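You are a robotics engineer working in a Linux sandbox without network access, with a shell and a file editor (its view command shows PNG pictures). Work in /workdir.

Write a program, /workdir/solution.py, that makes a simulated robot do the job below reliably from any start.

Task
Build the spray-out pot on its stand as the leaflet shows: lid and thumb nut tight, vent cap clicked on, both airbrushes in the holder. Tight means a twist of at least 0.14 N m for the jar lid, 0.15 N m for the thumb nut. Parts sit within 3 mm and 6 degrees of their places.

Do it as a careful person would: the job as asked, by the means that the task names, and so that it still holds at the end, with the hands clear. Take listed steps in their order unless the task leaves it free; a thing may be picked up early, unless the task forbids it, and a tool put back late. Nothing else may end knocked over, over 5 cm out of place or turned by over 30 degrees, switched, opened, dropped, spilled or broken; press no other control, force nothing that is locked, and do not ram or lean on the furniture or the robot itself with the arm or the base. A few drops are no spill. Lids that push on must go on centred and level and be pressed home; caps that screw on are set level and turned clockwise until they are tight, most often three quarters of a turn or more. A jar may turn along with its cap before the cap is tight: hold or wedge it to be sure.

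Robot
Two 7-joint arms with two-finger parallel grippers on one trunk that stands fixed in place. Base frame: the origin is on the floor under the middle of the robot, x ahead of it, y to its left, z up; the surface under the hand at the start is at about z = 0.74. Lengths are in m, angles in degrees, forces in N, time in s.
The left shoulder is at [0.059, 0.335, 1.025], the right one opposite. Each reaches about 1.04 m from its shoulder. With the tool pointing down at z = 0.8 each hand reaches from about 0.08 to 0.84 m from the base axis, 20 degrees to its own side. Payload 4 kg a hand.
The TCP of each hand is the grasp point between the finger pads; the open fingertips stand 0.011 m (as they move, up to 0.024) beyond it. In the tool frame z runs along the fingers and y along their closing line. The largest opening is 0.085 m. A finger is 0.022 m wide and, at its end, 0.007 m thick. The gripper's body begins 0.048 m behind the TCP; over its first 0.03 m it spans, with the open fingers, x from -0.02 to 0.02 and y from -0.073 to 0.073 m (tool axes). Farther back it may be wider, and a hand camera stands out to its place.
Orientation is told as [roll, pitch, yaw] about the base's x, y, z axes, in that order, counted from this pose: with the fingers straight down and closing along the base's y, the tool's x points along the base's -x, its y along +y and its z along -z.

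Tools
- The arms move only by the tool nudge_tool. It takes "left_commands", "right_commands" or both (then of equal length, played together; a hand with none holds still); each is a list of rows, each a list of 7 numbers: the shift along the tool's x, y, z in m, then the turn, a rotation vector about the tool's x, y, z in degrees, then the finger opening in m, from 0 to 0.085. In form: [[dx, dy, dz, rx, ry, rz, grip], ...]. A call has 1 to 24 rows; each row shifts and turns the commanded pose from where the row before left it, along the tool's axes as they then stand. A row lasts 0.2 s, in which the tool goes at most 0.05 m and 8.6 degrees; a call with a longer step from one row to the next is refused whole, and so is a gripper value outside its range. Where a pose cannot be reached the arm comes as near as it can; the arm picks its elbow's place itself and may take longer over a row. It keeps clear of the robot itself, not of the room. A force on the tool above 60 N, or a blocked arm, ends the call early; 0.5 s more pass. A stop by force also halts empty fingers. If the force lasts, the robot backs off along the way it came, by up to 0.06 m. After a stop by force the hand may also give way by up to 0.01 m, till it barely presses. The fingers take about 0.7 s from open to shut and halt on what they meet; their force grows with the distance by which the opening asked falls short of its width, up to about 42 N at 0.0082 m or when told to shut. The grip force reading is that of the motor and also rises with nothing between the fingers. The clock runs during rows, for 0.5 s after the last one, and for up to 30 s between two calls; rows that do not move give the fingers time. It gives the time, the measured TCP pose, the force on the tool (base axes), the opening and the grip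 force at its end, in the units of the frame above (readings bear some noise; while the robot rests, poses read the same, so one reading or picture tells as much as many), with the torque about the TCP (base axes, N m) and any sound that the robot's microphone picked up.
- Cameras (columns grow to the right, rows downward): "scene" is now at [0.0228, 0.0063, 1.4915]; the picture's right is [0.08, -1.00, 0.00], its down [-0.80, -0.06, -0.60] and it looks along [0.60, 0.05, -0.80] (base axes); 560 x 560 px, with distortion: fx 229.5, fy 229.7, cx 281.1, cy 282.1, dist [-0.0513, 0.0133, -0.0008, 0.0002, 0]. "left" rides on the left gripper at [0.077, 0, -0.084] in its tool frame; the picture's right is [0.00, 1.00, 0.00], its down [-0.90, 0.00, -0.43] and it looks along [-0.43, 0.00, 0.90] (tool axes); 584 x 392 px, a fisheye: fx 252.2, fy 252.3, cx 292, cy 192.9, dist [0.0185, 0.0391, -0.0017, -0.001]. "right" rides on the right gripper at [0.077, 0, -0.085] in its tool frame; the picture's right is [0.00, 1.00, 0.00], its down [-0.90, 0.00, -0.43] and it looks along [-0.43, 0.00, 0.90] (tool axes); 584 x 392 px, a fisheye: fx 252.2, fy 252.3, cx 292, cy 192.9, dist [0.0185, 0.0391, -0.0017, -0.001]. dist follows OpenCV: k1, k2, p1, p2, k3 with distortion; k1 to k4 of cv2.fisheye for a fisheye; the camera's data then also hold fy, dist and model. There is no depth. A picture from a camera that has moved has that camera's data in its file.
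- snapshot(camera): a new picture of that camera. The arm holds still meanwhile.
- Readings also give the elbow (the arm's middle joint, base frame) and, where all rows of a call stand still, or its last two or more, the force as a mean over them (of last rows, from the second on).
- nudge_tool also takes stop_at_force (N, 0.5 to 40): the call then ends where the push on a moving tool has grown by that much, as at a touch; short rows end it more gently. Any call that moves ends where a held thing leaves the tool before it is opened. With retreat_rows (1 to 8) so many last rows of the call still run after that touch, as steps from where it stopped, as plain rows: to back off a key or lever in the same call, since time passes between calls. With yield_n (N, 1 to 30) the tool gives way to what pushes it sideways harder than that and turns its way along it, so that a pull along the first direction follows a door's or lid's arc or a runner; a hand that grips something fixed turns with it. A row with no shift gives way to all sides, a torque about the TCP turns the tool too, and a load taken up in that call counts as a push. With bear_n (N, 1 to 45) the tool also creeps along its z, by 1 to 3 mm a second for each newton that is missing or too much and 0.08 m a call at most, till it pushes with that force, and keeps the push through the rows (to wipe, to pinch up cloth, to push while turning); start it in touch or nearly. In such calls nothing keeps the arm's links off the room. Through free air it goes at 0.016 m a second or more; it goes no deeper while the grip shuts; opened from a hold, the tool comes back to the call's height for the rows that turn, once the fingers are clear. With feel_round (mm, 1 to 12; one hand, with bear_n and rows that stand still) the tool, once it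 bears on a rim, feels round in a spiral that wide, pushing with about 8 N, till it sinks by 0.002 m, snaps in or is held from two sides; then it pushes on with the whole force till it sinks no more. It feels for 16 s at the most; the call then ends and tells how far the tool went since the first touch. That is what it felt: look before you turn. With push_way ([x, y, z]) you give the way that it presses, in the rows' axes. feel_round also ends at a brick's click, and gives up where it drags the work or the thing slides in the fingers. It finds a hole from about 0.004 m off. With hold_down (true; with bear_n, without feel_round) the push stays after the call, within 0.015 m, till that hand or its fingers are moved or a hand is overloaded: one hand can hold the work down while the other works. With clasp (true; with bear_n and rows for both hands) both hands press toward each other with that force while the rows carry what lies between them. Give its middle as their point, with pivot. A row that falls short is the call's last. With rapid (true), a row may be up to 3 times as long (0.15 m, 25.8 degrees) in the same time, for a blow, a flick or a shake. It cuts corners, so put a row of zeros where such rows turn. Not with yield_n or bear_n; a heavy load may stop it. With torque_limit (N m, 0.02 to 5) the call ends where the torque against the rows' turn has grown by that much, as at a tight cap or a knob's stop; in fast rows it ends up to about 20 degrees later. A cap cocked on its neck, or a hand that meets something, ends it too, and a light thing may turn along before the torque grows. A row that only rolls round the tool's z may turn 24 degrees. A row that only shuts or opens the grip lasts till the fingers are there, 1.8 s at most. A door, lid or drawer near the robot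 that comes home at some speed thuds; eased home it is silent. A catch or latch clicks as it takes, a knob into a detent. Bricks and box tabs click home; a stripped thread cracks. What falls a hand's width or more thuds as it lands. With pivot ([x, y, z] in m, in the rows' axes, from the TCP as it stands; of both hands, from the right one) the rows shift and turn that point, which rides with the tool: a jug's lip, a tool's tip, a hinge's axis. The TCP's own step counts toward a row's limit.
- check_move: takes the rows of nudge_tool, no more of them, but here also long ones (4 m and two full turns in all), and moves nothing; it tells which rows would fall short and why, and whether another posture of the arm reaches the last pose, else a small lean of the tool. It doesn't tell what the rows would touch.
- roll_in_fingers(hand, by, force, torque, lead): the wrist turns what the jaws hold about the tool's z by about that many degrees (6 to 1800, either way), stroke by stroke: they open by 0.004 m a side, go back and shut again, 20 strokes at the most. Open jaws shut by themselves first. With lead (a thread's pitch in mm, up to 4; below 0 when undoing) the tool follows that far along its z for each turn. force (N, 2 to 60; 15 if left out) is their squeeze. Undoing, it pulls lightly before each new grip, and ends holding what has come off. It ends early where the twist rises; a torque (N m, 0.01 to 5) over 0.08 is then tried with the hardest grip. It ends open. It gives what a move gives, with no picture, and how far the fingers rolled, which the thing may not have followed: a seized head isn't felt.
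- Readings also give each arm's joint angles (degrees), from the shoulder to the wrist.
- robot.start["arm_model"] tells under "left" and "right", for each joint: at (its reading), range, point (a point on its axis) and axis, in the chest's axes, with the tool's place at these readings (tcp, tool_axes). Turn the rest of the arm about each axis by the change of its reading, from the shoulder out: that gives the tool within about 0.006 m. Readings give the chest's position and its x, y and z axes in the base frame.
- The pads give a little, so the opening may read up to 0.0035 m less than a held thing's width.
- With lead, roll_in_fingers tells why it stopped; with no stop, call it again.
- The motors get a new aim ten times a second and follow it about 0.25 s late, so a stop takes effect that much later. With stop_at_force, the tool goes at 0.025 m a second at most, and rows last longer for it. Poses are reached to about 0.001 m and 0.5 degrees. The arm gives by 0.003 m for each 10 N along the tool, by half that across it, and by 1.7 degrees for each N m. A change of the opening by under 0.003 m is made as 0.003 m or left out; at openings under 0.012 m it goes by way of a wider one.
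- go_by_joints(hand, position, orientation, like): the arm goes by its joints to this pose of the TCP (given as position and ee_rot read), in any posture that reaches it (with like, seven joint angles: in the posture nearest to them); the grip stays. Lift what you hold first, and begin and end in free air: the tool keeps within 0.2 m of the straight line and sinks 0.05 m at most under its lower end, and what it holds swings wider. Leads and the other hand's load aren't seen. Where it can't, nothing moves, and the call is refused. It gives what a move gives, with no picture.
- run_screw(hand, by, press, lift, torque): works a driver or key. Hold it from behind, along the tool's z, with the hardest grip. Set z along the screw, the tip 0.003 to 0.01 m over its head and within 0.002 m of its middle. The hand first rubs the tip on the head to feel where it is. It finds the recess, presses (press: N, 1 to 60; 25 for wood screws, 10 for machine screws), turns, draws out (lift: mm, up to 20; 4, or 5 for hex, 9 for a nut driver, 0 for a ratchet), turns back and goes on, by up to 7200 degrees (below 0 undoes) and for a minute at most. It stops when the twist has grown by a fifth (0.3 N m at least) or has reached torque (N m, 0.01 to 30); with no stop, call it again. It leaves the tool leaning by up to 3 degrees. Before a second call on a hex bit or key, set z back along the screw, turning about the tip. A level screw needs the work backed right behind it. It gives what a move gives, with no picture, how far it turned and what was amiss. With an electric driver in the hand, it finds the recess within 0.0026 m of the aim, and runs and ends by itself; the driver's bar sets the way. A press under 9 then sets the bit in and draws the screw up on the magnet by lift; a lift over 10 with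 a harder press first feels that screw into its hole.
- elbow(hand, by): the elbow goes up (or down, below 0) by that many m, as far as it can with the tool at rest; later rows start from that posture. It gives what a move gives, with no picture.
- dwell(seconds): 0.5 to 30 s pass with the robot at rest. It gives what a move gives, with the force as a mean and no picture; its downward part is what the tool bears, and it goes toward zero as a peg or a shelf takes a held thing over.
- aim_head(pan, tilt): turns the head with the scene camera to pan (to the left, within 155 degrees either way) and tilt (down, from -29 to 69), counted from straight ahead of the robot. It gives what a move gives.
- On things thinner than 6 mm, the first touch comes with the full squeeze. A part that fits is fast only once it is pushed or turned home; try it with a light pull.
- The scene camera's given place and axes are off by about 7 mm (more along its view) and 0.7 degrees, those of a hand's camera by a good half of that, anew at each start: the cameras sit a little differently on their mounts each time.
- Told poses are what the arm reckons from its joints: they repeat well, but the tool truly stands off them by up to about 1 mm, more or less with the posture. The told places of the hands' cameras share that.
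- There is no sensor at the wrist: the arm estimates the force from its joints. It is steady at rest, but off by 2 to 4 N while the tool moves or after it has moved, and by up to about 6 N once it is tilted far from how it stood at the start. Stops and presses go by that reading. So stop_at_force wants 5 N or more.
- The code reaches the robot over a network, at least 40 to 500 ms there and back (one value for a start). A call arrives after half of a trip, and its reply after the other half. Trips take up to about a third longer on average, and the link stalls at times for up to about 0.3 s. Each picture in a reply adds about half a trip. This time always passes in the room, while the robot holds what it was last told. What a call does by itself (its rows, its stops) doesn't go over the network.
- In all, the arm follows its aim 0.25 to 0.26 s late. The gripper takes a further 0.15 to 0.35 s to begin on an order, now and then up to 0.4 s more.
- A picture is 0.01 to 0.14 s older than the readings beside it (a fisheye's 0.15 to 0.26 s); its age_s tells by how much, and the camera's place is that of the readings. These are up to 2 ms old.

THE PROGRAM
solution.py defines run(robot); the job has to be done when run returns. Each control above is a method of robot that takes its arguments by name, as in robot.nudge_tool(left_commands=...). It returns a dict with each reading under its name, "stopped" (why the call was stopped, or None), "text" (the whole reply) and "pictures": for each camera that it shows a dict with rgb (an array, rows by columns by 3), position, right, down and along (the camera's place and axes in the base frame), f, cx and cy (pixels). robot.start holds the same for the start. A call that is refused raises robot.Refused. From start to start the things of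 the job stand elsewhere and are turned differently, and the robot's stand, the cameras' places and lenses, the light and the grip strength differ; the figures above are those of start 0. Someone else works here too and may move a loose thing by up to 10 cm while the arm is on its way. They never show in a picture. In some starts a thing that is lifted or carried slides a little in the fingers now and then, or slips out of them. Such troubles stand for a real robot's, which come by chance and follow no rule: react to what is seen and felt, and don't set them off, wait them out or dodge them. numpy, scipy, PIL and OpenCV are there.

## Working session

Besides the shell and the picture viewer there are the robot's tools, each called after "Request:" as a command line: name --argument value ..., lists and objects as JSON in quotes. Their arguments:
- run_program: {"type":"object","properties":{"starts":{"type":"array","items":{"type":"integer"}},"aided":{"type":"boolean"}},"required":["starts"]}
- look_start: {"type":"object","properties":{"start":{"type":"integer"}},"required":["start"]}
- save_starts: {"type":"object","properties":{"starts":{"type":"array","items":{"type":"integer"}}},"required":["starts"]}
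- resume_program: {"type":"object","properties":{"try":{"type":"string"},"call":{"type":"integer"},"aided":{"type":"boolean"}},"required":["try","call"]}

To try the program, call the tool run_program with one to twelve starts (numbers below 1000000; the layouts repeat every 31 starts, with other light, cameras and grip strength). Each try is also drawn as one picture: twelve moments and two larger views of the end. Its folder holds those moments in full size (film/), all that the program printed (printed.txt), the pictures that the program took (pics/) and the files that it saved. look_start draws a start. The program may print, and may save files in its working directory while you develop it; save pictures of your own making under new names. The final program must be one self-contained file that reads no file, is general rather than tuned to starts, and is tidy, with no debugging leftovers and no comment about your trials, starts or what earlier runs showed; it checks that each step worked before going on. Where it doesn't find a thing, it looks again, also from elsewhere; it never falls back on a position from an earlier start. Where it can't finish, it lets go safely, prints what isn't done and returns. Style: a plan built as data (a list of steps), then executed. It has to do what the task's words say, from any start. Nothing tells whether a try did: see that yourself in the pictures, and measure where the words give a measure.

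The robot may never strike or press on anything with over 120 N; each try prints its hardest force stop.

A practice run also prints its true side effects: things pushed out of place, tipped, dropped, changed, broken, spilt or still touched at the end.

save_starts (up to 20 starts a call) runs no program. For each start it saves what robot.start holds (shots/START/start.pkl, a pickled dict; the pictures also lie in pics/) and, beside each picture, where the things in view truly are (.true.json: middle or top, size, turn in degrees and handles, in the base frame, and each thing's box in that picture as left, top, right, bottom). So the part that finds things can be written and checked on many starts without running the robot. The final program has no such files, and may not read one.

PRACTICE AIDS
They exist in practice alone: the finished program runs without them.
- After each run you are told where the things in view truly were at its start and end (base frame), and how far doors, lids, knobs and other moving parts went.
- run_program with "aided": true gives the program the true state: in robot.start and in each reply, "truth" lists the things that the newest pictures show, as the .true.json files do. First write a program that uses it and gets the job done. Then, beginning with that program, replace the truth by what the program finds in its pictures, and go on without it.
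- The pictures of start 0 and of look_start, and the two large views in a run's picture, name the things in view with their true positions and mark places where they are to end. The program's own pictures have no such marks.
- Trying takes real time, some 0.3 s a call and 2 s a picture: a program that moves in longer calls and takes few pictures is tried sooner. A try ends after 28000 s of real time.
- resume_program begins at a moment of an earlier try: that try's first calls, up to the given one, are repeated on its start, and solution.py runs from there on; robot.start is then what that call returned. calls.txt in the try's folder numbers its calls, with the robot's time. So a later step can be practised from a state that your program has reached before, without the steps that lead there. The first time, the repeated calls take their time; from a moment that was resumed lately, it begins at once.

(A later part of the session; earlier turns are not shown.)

```bash
cd /workdir && cat src/g_job.py
```

```text
# ---------------------------------------------------------------- fitting the parts

SNUG_TORQUE = 0.42


@dataclass
class Thread:
    pitch: float
    turns: float
    torque: float


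@dataclass
class Seat:
    """Where a part is set down: at a place (mm) in the frame of its support, entered from depth mm above.
    A threaded part goes on from there as it is turned. Seated, it may seem to lean by so many degrees."""
    part: str
    support: str
    place: tuple
    depth: float
    thread: Thread = None
    lean: float = 5.0


class Fitter(Worker):
    """The skills that the leaflet calls for."""

    def support(self, seat):
        return self.bench.parts.get(seat.support, self.bench.stand)

    def target(self, seat):
        support = self.support(seat).pose
        return frame(apply(support, np.array(seat.place) * MM), turn(Z, heading((support + self.bench.stand.pose)[:3, 0])))

    def proud(self, seat):
        """How many mm a part stands above its seat."""
        return (self.bench.parts[seat.part].pose - self.target(seat))[2, 3] / MM

    def measure(self, arm, seat, near, far):
        """Look with both hands at a part that is at its seat or just over it."""
        bench, part, support = self.bench, self.bench.parts[seat.part], self.support(seat)
        views = self.both_views(arm, part)
        if support is not bench.stand:
            bench.follow(support, views, leeway((0.7, 0.7, 0.1), (0.3, 0.3, 2)), FINE)
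        if not bench.track(part, views, near, far):
            part.doubtful = True
            raise Trouble(f"the {part.name} is not seen where it should be")

    def insert(self, arm, seat, yaw):
        """Bring the held part over its seat, see how it sits in the fingers, and feel it home."""
        part, hold = arm.load, arm.hold

        def tool(height):
            return self.target(seat) @ frame(height * MM * Z, turn(Z, yaw)) @ inverse(arm.hold)

        self.travel(arm, tool(seat.depth + 22))
        arm.go(tool(seat.depth + 12))
        axes = arm.aim[:3, :3]
        self.measure(arm, seat, leeway((1, 0.3, 1), (0.3, 0.7, 0.3), axes), leeway((4, 0.5, 4), (1, 12, 1), axes))
        arm.hold = inverse(arm.aim) @ part.pose
        if np.any(np.greater(gap(hold, arm.hold), (0.004, 8))):
            raise Trouble(f"the {part.name} has slid in the fingers")
        arm.go(tool(seat.depth + 3))
        arm.touch(tool(-5), 6, 0.002)
        if self.proud(seat) > 2.2:
            arm.press(10, feel_round=3)
        if self.proud(seat) > 3.5:
            raise Trouble(f"the {part.name} does not go home")

    def check(self, arm, seat):
        """See whether a part sits in its place, and note it if so."""
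        part = self.bench.parts[seat.part]
        part.support = None
        self.measure(arm, seat, leeway((1.5, 1.5, 1), (1, 1, 4)), leeway(6, 15))
        target = self.target(seat)
        off = inverse(target) @ squared(part.pose, target, 0 if seat.thread else part.period)
        if norm(off[:3, 3]) < 0.003 and angle(off[:3, 2], Z) < seat.lean and abs(heading(off[:3, 0])) < 4:
            part.support = self.support(seat)
            part.pose = squared(part.pose, target, part.period)

    def put(self, seat):
        """Set a part into its seat, in stages where one grasp will not do."""
        part = self.bench.parts[seat.part]
        for _ in range(5):
            if part.support:
                return
            self.locate(part)
            target = self.target(seat)
            move = self.choose(part, part.grips, alike(target, 0 if seat.thread else part.period), 15 if seat.thread else 100)
            if part.shape is BRUSH and part.pose[2, 2] < 0.8:
                staged = self.choose(part, part.grips, alike(target, 0))
                move = staged if move is None or move.cost > staged.cost + 2.5 else move
            if move is None:
                self.set_aside(part)
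                continue
            self.pick(part, move)
            self.insert(move.arm, seat, heading((inverse(target) @ move.target)[:3, 0]))
            self.release(move.arm)
            self.check(move.arm, seat)
        if not part.support:
            raise Trouble(f"the {part.name} does not sit in its place")

    def review(self, seat):
        """Look once more at a fitted part, and set it right if it has been disturbed."""
        part = self.bench.parts[seat.part]
        if part.support:
            self.check(self.look_at(part, elevation=65).arm, seat)
        self.put(seat)

    def overhead(self, arm, part):
        """How awkward it is for an arm to work on a part from straight above."""
        pose = frame(part.centre + 0.055 * Z, turn(Z, 180) @ DOWN)
        return arm.strain(pose) + arm.posture(pose).reach

    def station(self, arm, part, by=0):
        """Where to grasp an upright part from above so that the wrist has room to turn by some degrees."""
        upright = frame(part.pose[:3, 3], turn(Z, heading(part.pose[:3, 0])))

        def cost(pose):
            roll = arm.posture(pose).roll
            ends = np.array([roll, roll - np.clip(by, -170, 170)])
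            return abs(roll - arm.posture(arm.aim).roll) + 1000 * np.any(np.abs(ends - 192) > 150)

        return min((upright @ grasp.tool for grasp in grasps([replace(part.grips[0], pitches=(0,))])), key=cost)

    def straddle(self, arm, seat):
        """Bring the open fingers down on both sides of a fitted part."""
        part = self.bench.parts[seat.part]
        arm.jaws((part.grips[0].width + 17) * MM)
        self.travel(arm, backed(self.station(arm, part, 170), 0.035))
        self.measure(arm, seat, leeway((1, 1, 0.5), (0.5, 0.5, 4)), leeway(3, 4))
        if arm.touch(self.station(arm, part, 170), 9):
            raise Trouble(f"the fingers met something on their way to the {part.name}")

    def twist(self, arm, seat, by, torque, pitch=0.0):
        """Turn a straddled part clockwise. Tells whether the twist rose to the torque."""
        part, thread = self.bench.parts[seat.part], seat.thread
        arm.jaws((part.grips[0].width + 17) * MM)
        arm.go(*arm.sweep(arm.aim, self.station(arm, part, by)))
        rolled, tight = arm.roll(by, torque, pitch)
        height = np.clip(self.proud(seat) - abs(pitch) * rolled / 360, -thread.pitch * thread.turns, 0)
        part.pose = shifted(part.pose, (height - self.proud(seat)) * MM * Z) @ frame(rot=turn(Z, -rolled))
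        self.measure(arm, seat, leeway((1, 1, 0.5), (0.5, 0.5, 8)), leeway(3, 4))
        return tight

    def screw_down(self, arm, seat):
        """Run a part down its thread, snug it, and try that it withstands the twist that is asked."""
        part, thread = self.bench.parts[seat.part], seat.thread
        stroke, proof = 170 if part.period else 900, thread.torque + 0.04
        self.straddle(arm, seat)
        for _ in range(math.ceil(360 * (thread.turns + 0.5) / stroke)):
            if self.twist(arm, seat, stroke, proof, thread.pitch):
                break
        if self.proud(seat) > 2.4 - thread.pitch * thread.turns:
            self.twist(arm, seat, -150, SNUG_TORQUE)
            raise Trouble(f"the {part.name} does not run down its thread")
        self.twist(arm, seat, 30, SNUG_TORQUE)
        if not any(self.twist(arm, seat, 20, proof) for _ in range(3)):
            raise Trouble(f"the {part.name} does not come tight")
        arm.go(backed(arm.aim, 0.035), step=0.012)

    def side_approach(self):
        """From where the jar can be held while the other arm turns the lid: the arm, its pose at
        the jar, the places that its hand passes, and the loose parts that are in its way."""
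        bench, options = self.bench, []
        jar, loose = bench.parts["jar"], [part for part in bench.things() if isinstance(part, Part) and not part.support]
        for arm, grasp in itertools.product(self.arms, list(grasps([JAR_SIDE_GRIP]))):
            poses = [backed(shifted(grasp.tool, jar.pose[:3, 3]), back) for back in (0, 0.025, 0.05)]
            hands = [arm.body(pose, FULL_OPENING)[0] for pose in poses]
            cost = max(map(arm.strain, poses)) + 2 * self.overhead(self.other(arm), bench.parts["lid"])
            if cost < math.inf and clearance(hands, bench.obstacles(jar, *loose)) > 0.002:
                in_the_way = [part for part in loose if clearance(hands, [part]) < 0.003]
                cost += angle(grasp.tool[:3, 2], -arm.side * Y) / 60 + 8 * len(in_the_way)
                cost += 10 * float(ramp(clearance(hands, bench.obstacles(jar, *in_the_way)), 0.008, 0))
                options.append((cost, arm, poses[0], hands, in_the_way))
        if not options:
            raise Trouble("the jar cannot be held from any side")
        return min(options, key=lambda option: option[0])[1:]

    def steady_jar(self):
        """Take hold of the jar from the side, under its lid."""
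        jar = self.bench.parts["jar"]
        arm, pose, hands, in_the_way = self.side_approach()
        grasp = inverse(jar.pose) @ pose
        for part in in_the_way:
            self.locate(part)
            self.set_aside(part, hands)
        self.park(self.other(arm))
        arm.jaws(0.08)
        self.travel(arm, backed(jar.pose @ grasp, 0.05))
        self.look(arm)
        if arm.touch(jar.pose @ grasp, 9):
            raise Trouble("the fingers met something on their way to the jar")
        arm.grip(jar, JAR_SIDE_GRIP.width * MM)
        return arm

    def tighten_lid(self, seat):
        holder = self.steady_jar()
        self.screw_down(self.other(holder), seat)
        self.release(holder)

    def handier(self, part):
        """The arm that is better placed to work on a part from above; the other makes room."""
        arm = min(self.arms, key=lambda a: self.overhead(a, part) + 2 * norm(a.aim[:2, 3] - part.centre[:2]))
        if norm(arm.aim[:2, 3] - part.centre[:2]) > 0.03:
            self.park(self.other(arm))
        return arm

    def tighten_nut(self, seat):
        self.screw_down(self.handier(self.bench.parts[seat.part]), seat)

    def face_port(self, seat):
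        """Turn the shut jar in its ring, clockwise only, until the lid's port looks to the front."""
        lid = self.bench.parts[seat.part]
        arm = self.handier(lid)
        self.straddle(arm, seat)
        for _ in range(12):
            off = heading((inverse(self.bench.stand.pose) @ lid.pose)[:3, 0])
            if abs(off) < 4.5:
                arm.go(backed(arm.aim, 0.035), step=0.012)
                return
            self.twist(arm, seat, float(np.clip(off % 360, 6, 170)), SNUG_TORQUE)
        raise Trouble("the jar does not turn in its ring")

    def click_on(self, seat):
        """Press on the cap with the fingertips, harder each time, until it snaps."""
        cap = self.bench.parts[seat.part]
        self.put(seat)
        arm = self.handier(cap)
        arm.jaws(0.012)
        top = apply(cap.pose, 2 * cap.shape.centre)
        pose = frame(top + fingertip(0.012) * Z, self.station(arm, cap)[:3, :3])
        self.travel(arm, backed(pose, 0.012))
        arm.touch(backed(pose, -0.004), 6, 0.002)
        for force in (15, 25, 35, 45):
            arm.press(force)
            clicked = any("snap" in listener.heard for listener in self.arms)
            if clicked:
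                break
        arm.go(backed(pose, 0.02), step=0.008)
        self.check(arm, seat)
        if not (clicked and cap.support):
            raise Trouble(f"the {cap.name} does not click on")

    def withdraw(self):
        """Put down what is still held and take both hands away."""
        for arm in self.arms:
            if arm.load:
                self.set_aside(arm.load)
        for arm in sorted(self.arms, key=lambda a: -a.aim[2, 3]):
            self.park(arm)

    def carry_out(self, step):
        """Do a step, starting it afresh after any trouble. Tells whether it got done."""
        self.used_places.clear()
        for arm in self.arms:
            arm.shunned.clear()
        for attempt in range(ATTEMPTS):
            try:
                if attempt:
                    self.recover()
                step.skill(self, *step.arguments)
                return True
            except (Trouble, self.robot.Refused) as trouble:
                print(f"{step.words}: {trouble}")
        return False


# ---------------------------------------------------------------- the plan

ATTEMPTS = 8


@dataclass
class Step:
    words: str
    skill: object
    arguments: tuple = ()


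JAR_SEAT = Seat("jar", "stand", (0, 62, 12), 15)
GUARD_SEAT = Seat("splash guard", "jar", (0, 0, 42), 27)
LID_SEAT = Seat("lid", "jar", (0, 0, 62.5), 18, Thread(pitch=3, turns=1.5, torque=0.14))
FILTER_SEAT = Seat("filter", "lid", (0, 0, 27.3), 5)
CAP_SEAT = Seat("vent cap", "lid", (0, 0, 28), 15)
POST_SEAT = Seat("post", "stand", (0, -58, 12), 26)
BAR_SEAT = Seat("holder bar", "post", (0, 0, 85), 23)
NUT_SEAT = Seat("thumb nut", "post", (0, 0, 103), 5, Thread(pitch=1, turns=6, torque=0.15))
INNER_SEAT = Seat("first airbrush", "holder bar", (0, 40, 32), 17, lean=7.5)
OUTER_SEAT = Seat("second airbrush", "holder bar", (0, -40, 32), 17, lean=7.5)

PLAN = [
    Step("find the stand and the parts", Fitter.survey),
    Step("set the jar into the stand's ring", Fitter.put, (JAR_SEAT,)),
    Step("hang the splash guard into the jar", Fitter.put, (GUARD_SEAT,)),
    Step("set the lid on the jar", Fitter.put, (LID_SEAT,)),
    Step("screw the lid tight", Fitter.tighten_lid, (LID_SEAT,)),
    Step("turn the lid's port to the front", Fitter.face_port, (LID_SEAT,)),
    Step("set the filter into the lid", Fitter.put, (FILTER_SEAT,)),
    Step("click the vent cap on", Fitter.click_on, (CAP_SEAT,)),
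    Step("set the post into its socket", Fitter.put, (POST_SEAT,)),
    Step("set the holder bar on the post", Fitter.put, (BAR_SEAT,)),
    Step("set the thumb nut on the stud", Fitter.put, (NUT_SEAT,)),
    Step("screw the thumb nut tight", Fitter.tighten_nut, (NUT_SEAT,)),
    Step("set the first airbrush into the holder", Fitter.put, (INNER_SEAT,)),
    Step("set the second airbrush into the holder", Fitter.put, (OUTER_SEAT,)),
    Step("see that the first airbrush still sits right", Fitter.review, (INNER_SEAT,)),
]
LET_GO = [Step("free the hands", Fitter.recover), Step("take the hands away", Fitter.withdraw)]


def run(robot):
    fitter = Fitter(robot)
    left_over = list(itertools.dropwhile(fitter.carry_out, PLAN))
    left_over += [step for step in LET_GO if not fitter.carry_out(step)]
    print("Not done: " + "; ".join(step.words for step in left_over) if left_over else "The pot is built.")
```

```bash
cd /workdir && cat src/c_vision.py src/d_find.py
```

```text
# ---------------------------------------------------------------- pictures

WOOD_COLOUR = np.array([165.0, 140.0, 108.0])
COARSE = [(9, True)] * 3 + [(5, True)] * 2
FINE = [(4, False)] * 2 + [(3, False)] * 2 + [(2, False)] * 2


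def ramp(value, zero, one):
    return np.clip((value - zero) / (one - zero), 0, 1)


def likeness(image, colour):
    """How much each pixel of a balanced picture looks like a colour of the kit, from 0 to 1."""
    r, g, b = np.moveaxis(image + 4, -1, 0)
    light = (r + g + b) / 3
    grey = ramp(np.abs(r - b) / light, 0.34, 0.16)
    tests = {
        "red": lambda: ramp((r - g) / r, 0.2, 0.45) * ramp((g - b) / r, 0.25, 0.13),
        "blue": lambda: ramp((b - r) / b, 0.12, 0.42) * ramp((b - g) / b, 0.05, 0.2) * ramp(b, 25, 50),
        "brass": lambda: ramp((g - b) / g, 0.28, 0.5) * ramp((r - g) / r, 0.5, 0.38),
        "white": lambda: 0.4 * ramp(light, 75, 115) * grey + 0.6 * ramp(b, 135, 185) * ramp(g, 160, 195),
        "paper": lambda: ramp(g, 140, 175) * ramp(np.abs(r - b) / light, 0.34, 0.25),
        "black": lambda: ramp(light, 118, 88) * grey,
        "slate": lambda: grey,
        "wood": lambda: ramp((r - b) / light, 0.14, 0.32) * ramp((r - g) / r, 0.4, 0.28),
        "glass": lambda: ramp((g - 0.56 * r - 0.44 * b) / light, 0.01, 0.09) * ramp((r - b) / light, 0.55, 0.4)
        * ramp((b - r) / light, 0.35, 0.2),
    }
    return tests[colour]().astype(np.float32)


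def sample(image, pixels, mode=cv2.INTER_LINEAR):
    pixels = np.asarray(pixels, np.float32)
    if pixels.ndim == 2:
        return sample(image, pixels[:, None], mode)[:, 0]
    return cv2.remap(image, pixels[..., 0], pixels[..., 1], mode)


def in_sight(points, eye, things):
    """Which points none of the things hides from the eye. The jar is clear."""
    seen, rays = np.ones(len(points), bool), unit(points - eye)
    for thing in things:
        towards = thing.centre - eye
        near = seen & (towards @ towards - (rays @ towards) ** 2 < thing.shape.radius ** 2)
        if thing.shape is not JAR and near.any():
            back = inverse(thing.pose)
            shrink = -0.8 * MM if thing.name == "hand" else 0.6 * MM
            seen[near] = ~thing.shape.hides(apply(back, points[near]), apply(back, eye), shrink)
    return seen


class View:
    """A picture from a hand's camera. The arm holds the correction of the camera's mount; slip is
    this picture's own small correction of the told pose."""

    def __init__(self, picture, arm, opening, others=()):
        axes = np.stack([picture["right"], picture["down"], picture["along"]], 1)
        self.told = frame(picture["position"], Rotation.from_matrix(axes).as_matrix())
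        self.arm, self.opening, self.others, self.slip = arm, opening, list(others), np.zeros(6)
        self.focal = np.array([picture["f"], picture.get("fy", picture["f"])])
        self.middle = np.array([picture["cx"], picture["cy"]]) - 0.5
        self.lens = np.r_[np.asarray(picture["dist"])[::-1], 1.0]
        self.image = cv2.GaussianBlur(np.asarray(picture["rgb"], np.float32), (0, 0), 0.7)
        self.gain, self.maps = np.ones(3), {}
        rows, columns = np.indices(self.image.shape[:2])
        self.inside = (np.hypot(columns - self.middle[0], rows - self.middle[1]) < 1.12 * self.focal[0]).astype(np.uint8)
        self.inside[:4] = self.inside[-4:] = 0

    @property
    def pose(self):
        return twisted(self.told, self.slip, self.told[:3, 3]) @ self.arm.mount

    @property
    def tool(self):
        return twisted(self.told, self.slip, self.told[:3, 3]) @ inverse(CAMERA)

    @property
    def hand(self):
        return Thing("hand", jaws_shape(round(self.opening / MM)), self.tool)

    def project(self, points):
        local = apply(inverse(self.pose), points)
        aside = np.linalg.norm(local[..., :2], axis=-1, keepdims=True) + 1e-12
        off_axis = np.minimum(np.arctan2(aside, local[..., 2:]), 1.6)
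        return self.middle + self.focal * local[..., :2] / aside * off_axis * np.polyval(self.lens, off_axis ** 2)

    def read(self, image, points, things=()):
        """The image's values at many points, and which of them no hand or thing covers."""
        free = self.inside.copy()
        for thing in [self.hand] + self.others + list(things):
            for piece in thing.shape.solids:
                outline = cv2.convexHull(self.project(apply(thing.pose, piece.skin())).astype(np.int32))
                cv2.fillConvexPoly(free, outline, 0)
        pixels = self.project(points)
        return sample(image, pixels), sample(cv2.erode(free, np.ones((5, 5))), pixels, cv2.INTER_NEAREST) > 0

    def balance(self, wood, things):
        """Scale the channels so that these points of the board show its usual colour."""
        values, seen = self.read(self.image, wood, things)
        if seen.sum() > 20:
            self.arm.gain = self.gain * WOOD_COLOUR / np.maximum(np.median(values[seen], axis=0), 1)
        self.image = (self.image * self.arm.gain / self.gain).astype(np.float32)
        self.gain, self.maps = self.arm.gain, {}

    def colour(self, name):
        if name not in self.maps:
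            self.maps[name] = likeness(self.image, name)
        return self.maps[name]

    def sees(self, points, things):
        """Which points are in the picture, with neither a hand nor one of the things before them."""
        framed = sample(self.inside, self.project(points), cv2.INTER_NEAREST) > 0
        return framed & in_sight(points, self.pose[:3, 3], [self.hand] + self.others + list(things))


class Trace:
    """The edges of a thing that one view should show."""

    def __init__(self, thing, view, others):
        self.thing, self.view, shape = thing, view, thing.shape
        eye = apply(inverse(thing.pose), view.pose[:3, 3])
        edges = [piece.edges(eye) for piece in shape.pieces]
        points, tangents = joined(edges)
        kinds = np.repeat([(bool(p.colour), p.soft) for p in shape.pieces], [len(e[0]) for e in edges], axis=0)
        keep = np.ones(len(points), bool) if others is None else view.sees(apply(thing.pose, points), others)
        if shape is not JAR:
            keep[keep] = ~shape.hides(points[keep], eye)
        points, tangents, (painted, soft) = points[keep], tangents[keep], kinds[keep].T
        aside = unit(np.cross(points - eye, tangents)) * 0.9 * MM
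        left, right = (shape.painted.hides(eye + 3 * (points - eye + sign * aside), eye, 0.0) for sign in (1, -1))
        outline = (left != right) & painted
        keep = outline | ~soft
        self.points, self.outline = points[keep], outline[keep]
        self.tangents = np.where(left[:, None], -tangents, tangents)[keep]

    def place(self):
        """Points in the room, their pixels, and the directions along and across (outward on an outline)."""
        points = apply(self.thing.pose, self.points)
        pixels = self.view.project(points)
        along = unit(self.view.project(apply(self.thing.pose, self.points + 0.1 * MM * self.tangents)) - pixels)
        return points, pixels, along, along[:, ::-1] * (-1, 1)

    def match(self, reach, by_colour):
        """Look across each edge for the picture's edge: points, normals, offsets (pixels), weights."""
        points, pixels, along, across = self.place()
        by_colour = by_colour and self.outline.sum() > 8
        image = self.view.colour(self.thing.shape.colour) if by_colour else self.view.image
        steps = np.arange(-reach - 1, reach + 1.01, 0.5)
        lines = pixels[:, None] + steps[:, None] * across[:, None]
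        strips = [sample(image, lines + k * along[:, None], cv2.INTER_CUBIC) for k in (-1.2, 0, 1.2)]
        profile = sum(strips) / 3
        drop = profile[:, :-2] - profile[:, 2:]
        slope = 60 * np.maximum(drop, 0) * self.outline[:, None] if by_colour else np.linalg.norm(drop, axis=2)
        before, peak, after = slope[:, :-2], slope[:, 1:-1], slope[:, 2:]
        steps = steps[2:-2]
        merit = np.where((peak >= before) & (peak > after), peak ** 0.7 * np.exp(-(steps / reach) ** 2), 0)
        best = (np.arange(len(points)), merit.argmax(1))
        bend = np.minimum(before[best] - 2 * peak[best] + after[best], -1e-6)
        offsets = steps[best[1]] + np.clip(0.25 * (before[best] - after[best]) / bend, -0.5, 0.5)
        askew = 0 if by_colour else np.sum((strips[0] - strips[2])[:, 2:-2][best] ** 2, axis=1)
        return points, across, offsets, (merit[best] > 0) * peak[best] ** 2 / (peak[best] ** 2 + 1.5 * askew + 20)

    def merit(self):
        """Per point, how well it lies on an edge; per outline point, how well the colour ends there."""
        _, _, offsets, weights = self.match(2, False)
        points, pixels, _, across = self.place()
        slack = 0.5 + 0.3 * MM * self.view.focal[0] / norm(points[0] - self.view.pose[:3, 3])
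        contrast = np.zeros(0)
        if self.outline.any():
            inner, outer = (sample(self.view.colour(self.thing.shape.colour), (pixels + k * across)[self.outline])
                            for k in (-2, 2.5))
            contrast = inner - outer
        return weights * np.exp(-(offsets / slack) ** 2), contrast


def traces(thing, views, others):
    found = [Trace(thing, view, others) for view in views]
    return [trace for trace in found if len(trace.points) > 8]


def agreement(thing, views, others):
    """How well the views bear out the thing's pose, from 0 to 1."""
    merits = [trace.merit() for trace in traces(thing, views, others)]
    if not merits:
        return 0.0
    on_edge, contrast = joined(merits)
    edges = float(on_edge.sum()) / (len(on_edge) + 6)
    return edges if len(contrast) < 8 or thing.shape is JAR else math.sqrt(edges * max(contrast.mean(), 0))


def evidence(thing, views, others):
    """How much more of the thing's edges the views show than chance would."""
    return sum(float(np.sum(trace.merit()[0] - 0.4)) for trace in traces(thing, views, others))


def leeway(shift, degrees, axes=np.eye(3)):
    """Prior on a pose: spreads (mm and degrees) along and about the given axes, as an information matrix."""
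    spread = np.r_[np.broadcast_to(shift, 3) * MM, np.radians(np.broadcast_to(degrees, 3))]
    both = np.kron(np.eye(2), axes)
    return both @ np.diag(1 / np.maximum(spread, 1e-6) ** 2) @ both.T


def fit(priors, views, others=(), passes=COARSE + FINE, slip=False, mounts=False, pads=False):
    """Move things (a dict of thing: leeway) until their edges lie on those in the views. With slip, each
    view's own pose is corrected too; with mounts, the cameras are calibrated; pads adds the fingers' marks."""
    things = list(priors)
    arms = list(dict.fromkeys(view.arm for view in views)) if mounts else []
    loose = list(views) if slip else []
    slot = {item: np.arange(6) + 6 * k for k, item in enumerate(things + loose + arms)}
    prior = block_diag(*priors.values(), *[leeway(0.3, 0.05)] * len(loose), *[leeway(6, 0.6)] * len(arms))
    moved = np.zeros(len(prior))
    for view in loose:
        moved[slot[view]] = view.slip
    for count, (reach, by_colour) in enumerate(passes):
        if count % 3 == 0:
            seen = [trace for thing in things
                    for trace in traces(thing, views, [t for t in list(others) + things if t is not thing])]
            if pads:
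                seen += [Trace(Thing("pads", pad_marks(v.opening), v.tool), v, None) for v in views]
        normal, pull = prior.copy(), -prior @ moved
        for trace in seen:
            view, thing = trace.view, trace.thing
            if thing.name == "pads":
                thing.pose = view.tool
            points, across, offsets, weights = trace.match(reach, by_colour)
            pixels = view.project(points + 1e-6 * np.vstack([np.zeros(3), np.eye(3)])[:, None])
            rate = np.sum((pixels[1:] - pixels[0]) * across, axis=2).T / 1e-6
            eye = view.pose
            levers = np.cross(points - eye[:3, 3], rate)
            blocks = {view.arm: -np.hstack([rate @ eye[:3, :3], levers @ eye[:3, :3]])} if mounts else {}
            if thing in slot:
                blocks[thing] = np.hstack([rate, np.cross(points - thing.centre, rate)])
                blocks.update({view: -np.hstack([rate, levers])} if slip else {})
            columns, jacobian = np.concatenate([slot[item] for item in blocks]), np.hstack(list(blocks.values()))
            weights = weights / (1 + (offsets / (0.25 * reach)) ** 2) / (0.4 * reach) ** 2
            normal[np.ix_(columns, columns)] += jacobian.T @ (jacobian * weights[:, None])
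            pull[columns] += jacobian.T @ (weights * offsets)
        step = np.linalg.solve(normal, pull)
        moved += step
        for thing in things:
            thing.pose = twisted(thing.pose, step[slot[thing]], thing.centre)
        for view in loose:
            view.slip = moved[slot[view]]
        for arm in arms:
            arm.mount = arm.mount @ twisted(np.eye(4), step[slot[arm]], np.zeros(3))


# ---------------------------------------------------------------- finding things

CELL = 4 * MM


def grid(low, high, pitch):
    xs, ys = (np.arange(a, b + pitch / 2, pitch) for a, b in zip(low, high))
    return np.stack(np.broadcast_arrays(xs[:, None], ys, 0.0), -1)


def within(points, low, high):
    return np.all((points[..., :2] > low) & (points[..., :2] < high), axis=-1)


def votes(readings):
    """Mean of what several views read at the same points; it fades where few of them see a point."""
    return sum(values * seen for values, seen in readings) / (sum(seen for _, seen in readings) + 0.4)


def spots(vote, radius, count):
    """The cells in which a patch of about this radius stands out most, each with its long direction."""
    size = radius / CELL
    response = cv2.GaussianBlur(vote, (0, 0), 0.5 * size) - 0.8 * cv2.GaussianBlur(vote, (0, 0), 1.2 * size)
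    cells = np.moveaxis(np.indices(vote.shape), 0, -1)
    least = max(0.2 * response.max(), 0.015)
    for _ in range(count):
        peak = np.unravel_index(response.argmax(), vote.shape)
        if response[peak] < least:
            return
        near = np.linalg.norm(cells - peak, axis=2) < 1.1 * size
        spread = np.cov(cells[near].T, aweights=vote[near] ** 2 + 1e-9)
        response[near] = 0
        yield peak, heading(np.linalg.eigh(spread)[1][:, 1])


def spun(thing, poses, views, others):
    """The one of these poses, turned about the thing's axis, in which its telltale matches best."""
    feature, axis, angles = TELLTALES[thing.shape]
    return max((pose @ frame(rot=turn(axis, degrees)) for pose in poses for degrees in angles),
               key=lambda pose: evidence(Thing("telltale", feature, pose), views, [thing.at(pose), *others]))


class Bench:
    """What is known of the work place."""

    def __init__(self):
        self.board, self.stand = Thing("board", BOARD), Thing("stand", STAND)
        self.leaflet, self.clutter = Thing("leaflet", LEAFLET), Thing("clutter", CLUTTER)
        self.parts = make_parts()

    def things(self, *without):
        everything = [self.board, self.stand, self.leaflet, self.clutter, *self.parts.values()]
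        return [thing for thing in everything if thing.pose is not None and thing not in without]

    def ground(self, points):
        """Height of the table, the board or the stand's plate under each point."""
        on_board = within(apply(inverse(self.board.pose), points), BOARD_LOW, BOARD_HIGH)
        on_plate = within(apply(inverse(self.stand.pose), points), -PLATE[:2] / 2, PLATE[:2] / 2)
        return self.board.pose[2, 3] - BOARD_THICKNESS * ~on_board + PLATE[2] * on_plate

    def height(self, things):
        """How far the lowest point of these things is over the ground."""
        points = np.vstack([thing.skin for thing in things])
        return float(np.min(points[:, 2] - self.ground(points)))

    def obstacles(self, *without):
        return self.things(self.board, *without) + [Thing("blocks", BLOCKS, self.board.pose)]

    def balance(self, view):
        if self.board.pose is not None:
            wood = grid(BOARD_LOW + 0.015, BOARD_HIGH - 0.015, 0.015).reshape(-1, 3)
            view.balance(apply(self.board.pose, wood), self.things(self.board, self.clutter))

    def find_board(self, views):
        """Look for a warm rectangle with the grey stand on it. Tells whether there is one."""
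        points = grid((0.1, -0.8), (1.1, 0.8), CELL) + Z * (TABLE_HEIGHT + BOARD_THICKNESS)
        readings = []
        for view in views:
            warmth, seen = view.read(np.log((view.image[..., 0] + 4) / (view.image[..., 2] + 4)), points)
            readings.append((ramp(warmth - np.percentile(warmth[seen], 35), 0.08, 0.3) - 0.5, seen))
        vote, best = votes(readings), 0.2
        for yaw in range(-40, 41, 2):
            local = grid((-0.44, -0.44), (0.44, 0.44), CELL) @ turn(Z, yaw)
            plate, board = within(local, -PLATE[:2] / 2, PLATE[:2] / 2), within(local, BOARD_LOW, BOARD_HIGH)
            border = within(local, BOARD_LOW - 0.04, BOARD_HIGH + 0.04) & ~board
            kernel = sum(k * area / area.sum() for k, area in ((0.5, board & ~plate), (-0.25, plate), (-0.25, border)))
            score = cv2.filter2D(vote, -1, kernel, borderType=cv2.BORDER_CONSTANT)
            if score.max() > best:
                best, self.board.pose = score.max(), frame(points.reshape(-1, 3)[score.argmax()], turn(Z, yaw))
        self.stand.pose = self.clutter.pose = self.board.pose
        return self.board.pose is not None

    def calibrate(self, views):
        """Fit board, stand and the cameras' mounts together. Tells whether the views agree with the result."""
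        for view in views:
            self.balance(view)
        priors = {thing: leeway((20, 20, 3), (0.01, 0.01, 3)) for thing in (self.board, self.stand)}
        fit(priors, views, passes=[(18, True)] * 3 + COARSE + FINE, slip=True, mounts=True)
        fit(priors, views, passes=FINE[2:], slip=True, mounts=True, pads=True)
        self.clutter.pose = self.board.pose
        return agreement(self.stand, views, [self.board]) > 0.5

    def find_leaflet(self, views):
        """The leaflet leans behind the board, anywhere along it."""
        sheet = grid((0.01, -0.2), (0.12, 0.2), 0.01).reshape(-1, 3) @ LEAFLET_LEAN.T
        poses = [self.board.pose @ frame((0.215, y, -BOARD_THICKNESS)) for y in np.arange(-0.2, 0.2, 0.005)]
        points = np.array([apply(pose, sheet) for pose in poses])
        vote = votes([view.read(view.colour("paper"), points) for view in views])
        self.leaflet.pose = poses[vote.mean(1).argmax()]
        fit({self.leaflet: leeway((15, 15, 1), (0.01, 0.01, 4))}, views, passes=[(14, True)] * 3 + COARSE)

    def lowered(self, shape, rot, place):
        """The pose in which a shape, held in this attitude with its middle over a place, touches the ground."""
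        pose = frame(place - rot @ shape.centre, rot)
        points = apply(pose, shape.skin)
        return shifted(pose, Z * np.max(self.ground(points) - points[:, 2]))

    def settled(self, shape, rot, place):
        """The same, after it has tipped as far as it would."""
        for step in (8, 8, 8, 4, 4, 2, 2, 1, 0.5):
            tips = [rot] + [turn(turn(Z, way) @ X, step) @ rot for way in range(0, 360, 45)]
            rot = min(tips, key=lambda r: apply(self.lowered(shape, r, place), shape.centre)[2])
        return self.lowered(shape, rot, place)

    def guesses(self, part, rest, place, direction):
        """Poses of a part whose coloured patch shows at this place, long in this direction."""
        painted = part.shape.painted
        extent = np.ptp(painted.corners @ rest.T, axis=0)
        if max(extent[:2]) > 2 * min(extent[:2]):
            yaws = direction - 90 * extent[:2].argmax() + np.array([0, 180])
        else:
            yaws = [0] if abs(rest[2, 2]) > 0.99 else range(0, 360, 45)
        for yaw in yaws:
            rot = turn(Z, yaw) @ rest
            middle = place + rot @ (part.shape.centre - painted.centre)
            level, leaning = self.lowered(part.shape, rot, middle), self.settled(part.shape, rot, middle)
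            yield from [leaning] if gap(level, leaning)[1] < 12 else [leaning, level]

    def best_views(self, thing, views, others, count=5):
        points = apply(thing.pose, thing.shape.skin[::5])
        worth = [view.sees(points, others).mean() ** 2 / norm(view.pose[:3, 3] - thing.centre) for view in views]
        return [views[k] for k in np.argsort(worth)[::-1][:count] if worth[k] > 0.8]

    def trial(self, part, pose, views):
        """Fit a part from a first guess: the weight of the evidence, the fitted copy and the views that show it."""
        copy, others = part.at(pose), self.things(part)
        views = self.best_views(copy, views, others)
        if len(views) < 2:
            return 0.0, copy, views
        height = self.height([copy])
        fit({copy: leeway((8, 8, 1.5), (4, 4, 15))}, views, others)
        overlaps = any(other.distance(copy.centre[None])[0] < 0 for other in others)
        likelihood = 0 if overlaps else 1 - 0.4 * ramp(abs(self.height([copy]) - height), 2.5 * MM, 4.5 * MM)
        return likelihood * agreement(copy, views, others), copy, views

    def polish(self, part, views):
        """Fit a part finely, as it leans or set level, whichever the views bear out."""
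        others, rot, fits = self.things(part), part.pose[:3, :3], []
        level = self.lowered(part.shape, swing(rot[:, 2], Z * np.sign(rot[2, 2])) @ rot, part.centre)
        for pose, tilt, favour in [(part.pose, 4, 0)] + [(level, 0.01, 0.04)] * (gap(level, part.pose)[1] < 10):
            copy, prior = part.at(pose), leeway((2, 2, tilt / 4), (tilt, tilt, 4))
            fit({copy: prior}, views, others, COARSE[3:] + FINE)
            if part.shape in TELLTALES:
                flipped = copy.pose @ turned(frame(), turn(Y, 180), part.shape.painted.centre)
                may_be_flipped = part.shape is not BRUSH and self.height([part.at(flipped)]) > -3 * MM
                copy.pose = spun(copy, [copy.pose] + [flipped] * may_be_flipped, views, others)
                fit({copy: prior}, views, others, FINE)
            fits.append((agreement(copy, views, others) + favour, copy.pose))
        part.pose = max(fits, key=lambda pair: pair[0])[1]
        if not part.period:
            part.pose = part.pose @ frame(rot=turn(Z, heading(-Z @ part.pose[:3, :3])))

    def find(self, part, views):
        """Search the views for a loose part. Tells whether it was found."""
        trials = [self.trial(part, self.board.pose @ store, views) for store in part.stores]
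        painted, colour = part.shape.painted, part.shape.colour or "black"
        if not any(trial[0] > part.seen_from for trial in trials):
            points = apply(self.board.pose, grid(AREA_LOW, AREA_HIGH, CELL))
            points[..., 2] = self.ground(points) + 0.55 * np.ptp(painted.corners, axis=0).min()
            covers = self.things(part, self.board, self.clutter, *[self.stand] * (colour != "black"))
            vote = votes([view.read(view.colour(colour), points, covers) for view in views])
            for cell, direction in spots(vote, painted.radius, 4):
                for rest in part.rests:
                    trials += [self.trial(part, pose, views) for pose in self.guesses(part, rest, points[cell], direction)]
        score, copy, views = max(trials, key=lambda trial: trial[0], default=(0, None, []))
        part.doubtful = score < part.seen_from
        if not part.doubtful:
            part.pose = copy.pose
            self.polish(part, views)
        return not part.doubtful

    def carry_along(self, thing, before):
        """A thing has moved from the pose before: what is fitted on it has moved with it."""
        for part in self.parts.values():
            if part.support is thing:
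                earlier, part.pose = part.pose, thing.pose @ inverse(before) @ part.pose
                self.carry_along(part, earlier)

    def register(self, view):
        """Correct the pose of a new view, and that of the stand, by the board's and the stand's edges."""
        fixed = {self.board: leeway(0.05, 0.01), self.stand: leeway((0.5, 0.5, 0.05), (0.01, 0.01, 0.3))}
        before = self.stand.pose
        fit(fixed, [view], self.things(*fixed), [(6, False)] + FINE, slip=True)
        self.carry_along(self.stand, before)

    def follow(self, thing, views, prior, passes):
        """Correct the pose of a thing that is about where it is believed to be."""
        before = thing.pose
        fit({thing: prior}, views, self.things(thing), passes)
        self.carry_along(thing, before)

    def shows(self, part, views):
        return agreement(part, views, self.things(part)) > min(0.8 * part.seen_from, 0.27)

    def track(self, part, views, near, far):
        """Fit a part that is most likely within the near leeway of its believed pose, but may be
        anywhere within the far one. Tells whether the views show it."""
        others, believed = self.things(part), part.at(part.pose)
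        fit({part: near}, views, others, FINE)
        best = max(1.1 * agreement(part, views, others) + 0.04, 0.8 * part.seen_from)
        twists = np.random.default_rng(0).multivariate_normal(np.zeros(6), np.linalg.inv(far), 40)
        for count, twist in enumerate([np.zeros(6), *twists]):
            if count > 5 and best > part.seen_from + 0.15:
                break
            copy = part.at(twisted(believed.pose, twist, believed.centre))
            fit({copy: far}, views, others)
            moved = np.r_[copy.centre - believed.centre, np.radians(rotvec((copy.pose @ inverse(believed.pose))[:3, :3]))]
            score = agreement(copy, views, others) - 0.015 * min(moved @ far @ moved, 8)
            if score > best:
                best, part.pose = score, copy.pose
        if part.shape in TELLTALES:
            copy = part.at(spun(part, [part.pose], views, others))
            fit({copy: near}, views, others, FINE)
            if agreement(copy, views, others) > agreement(part, views, others) + 0.01:
                part.pose = copy.pose
        return self.shows(part, views)
```

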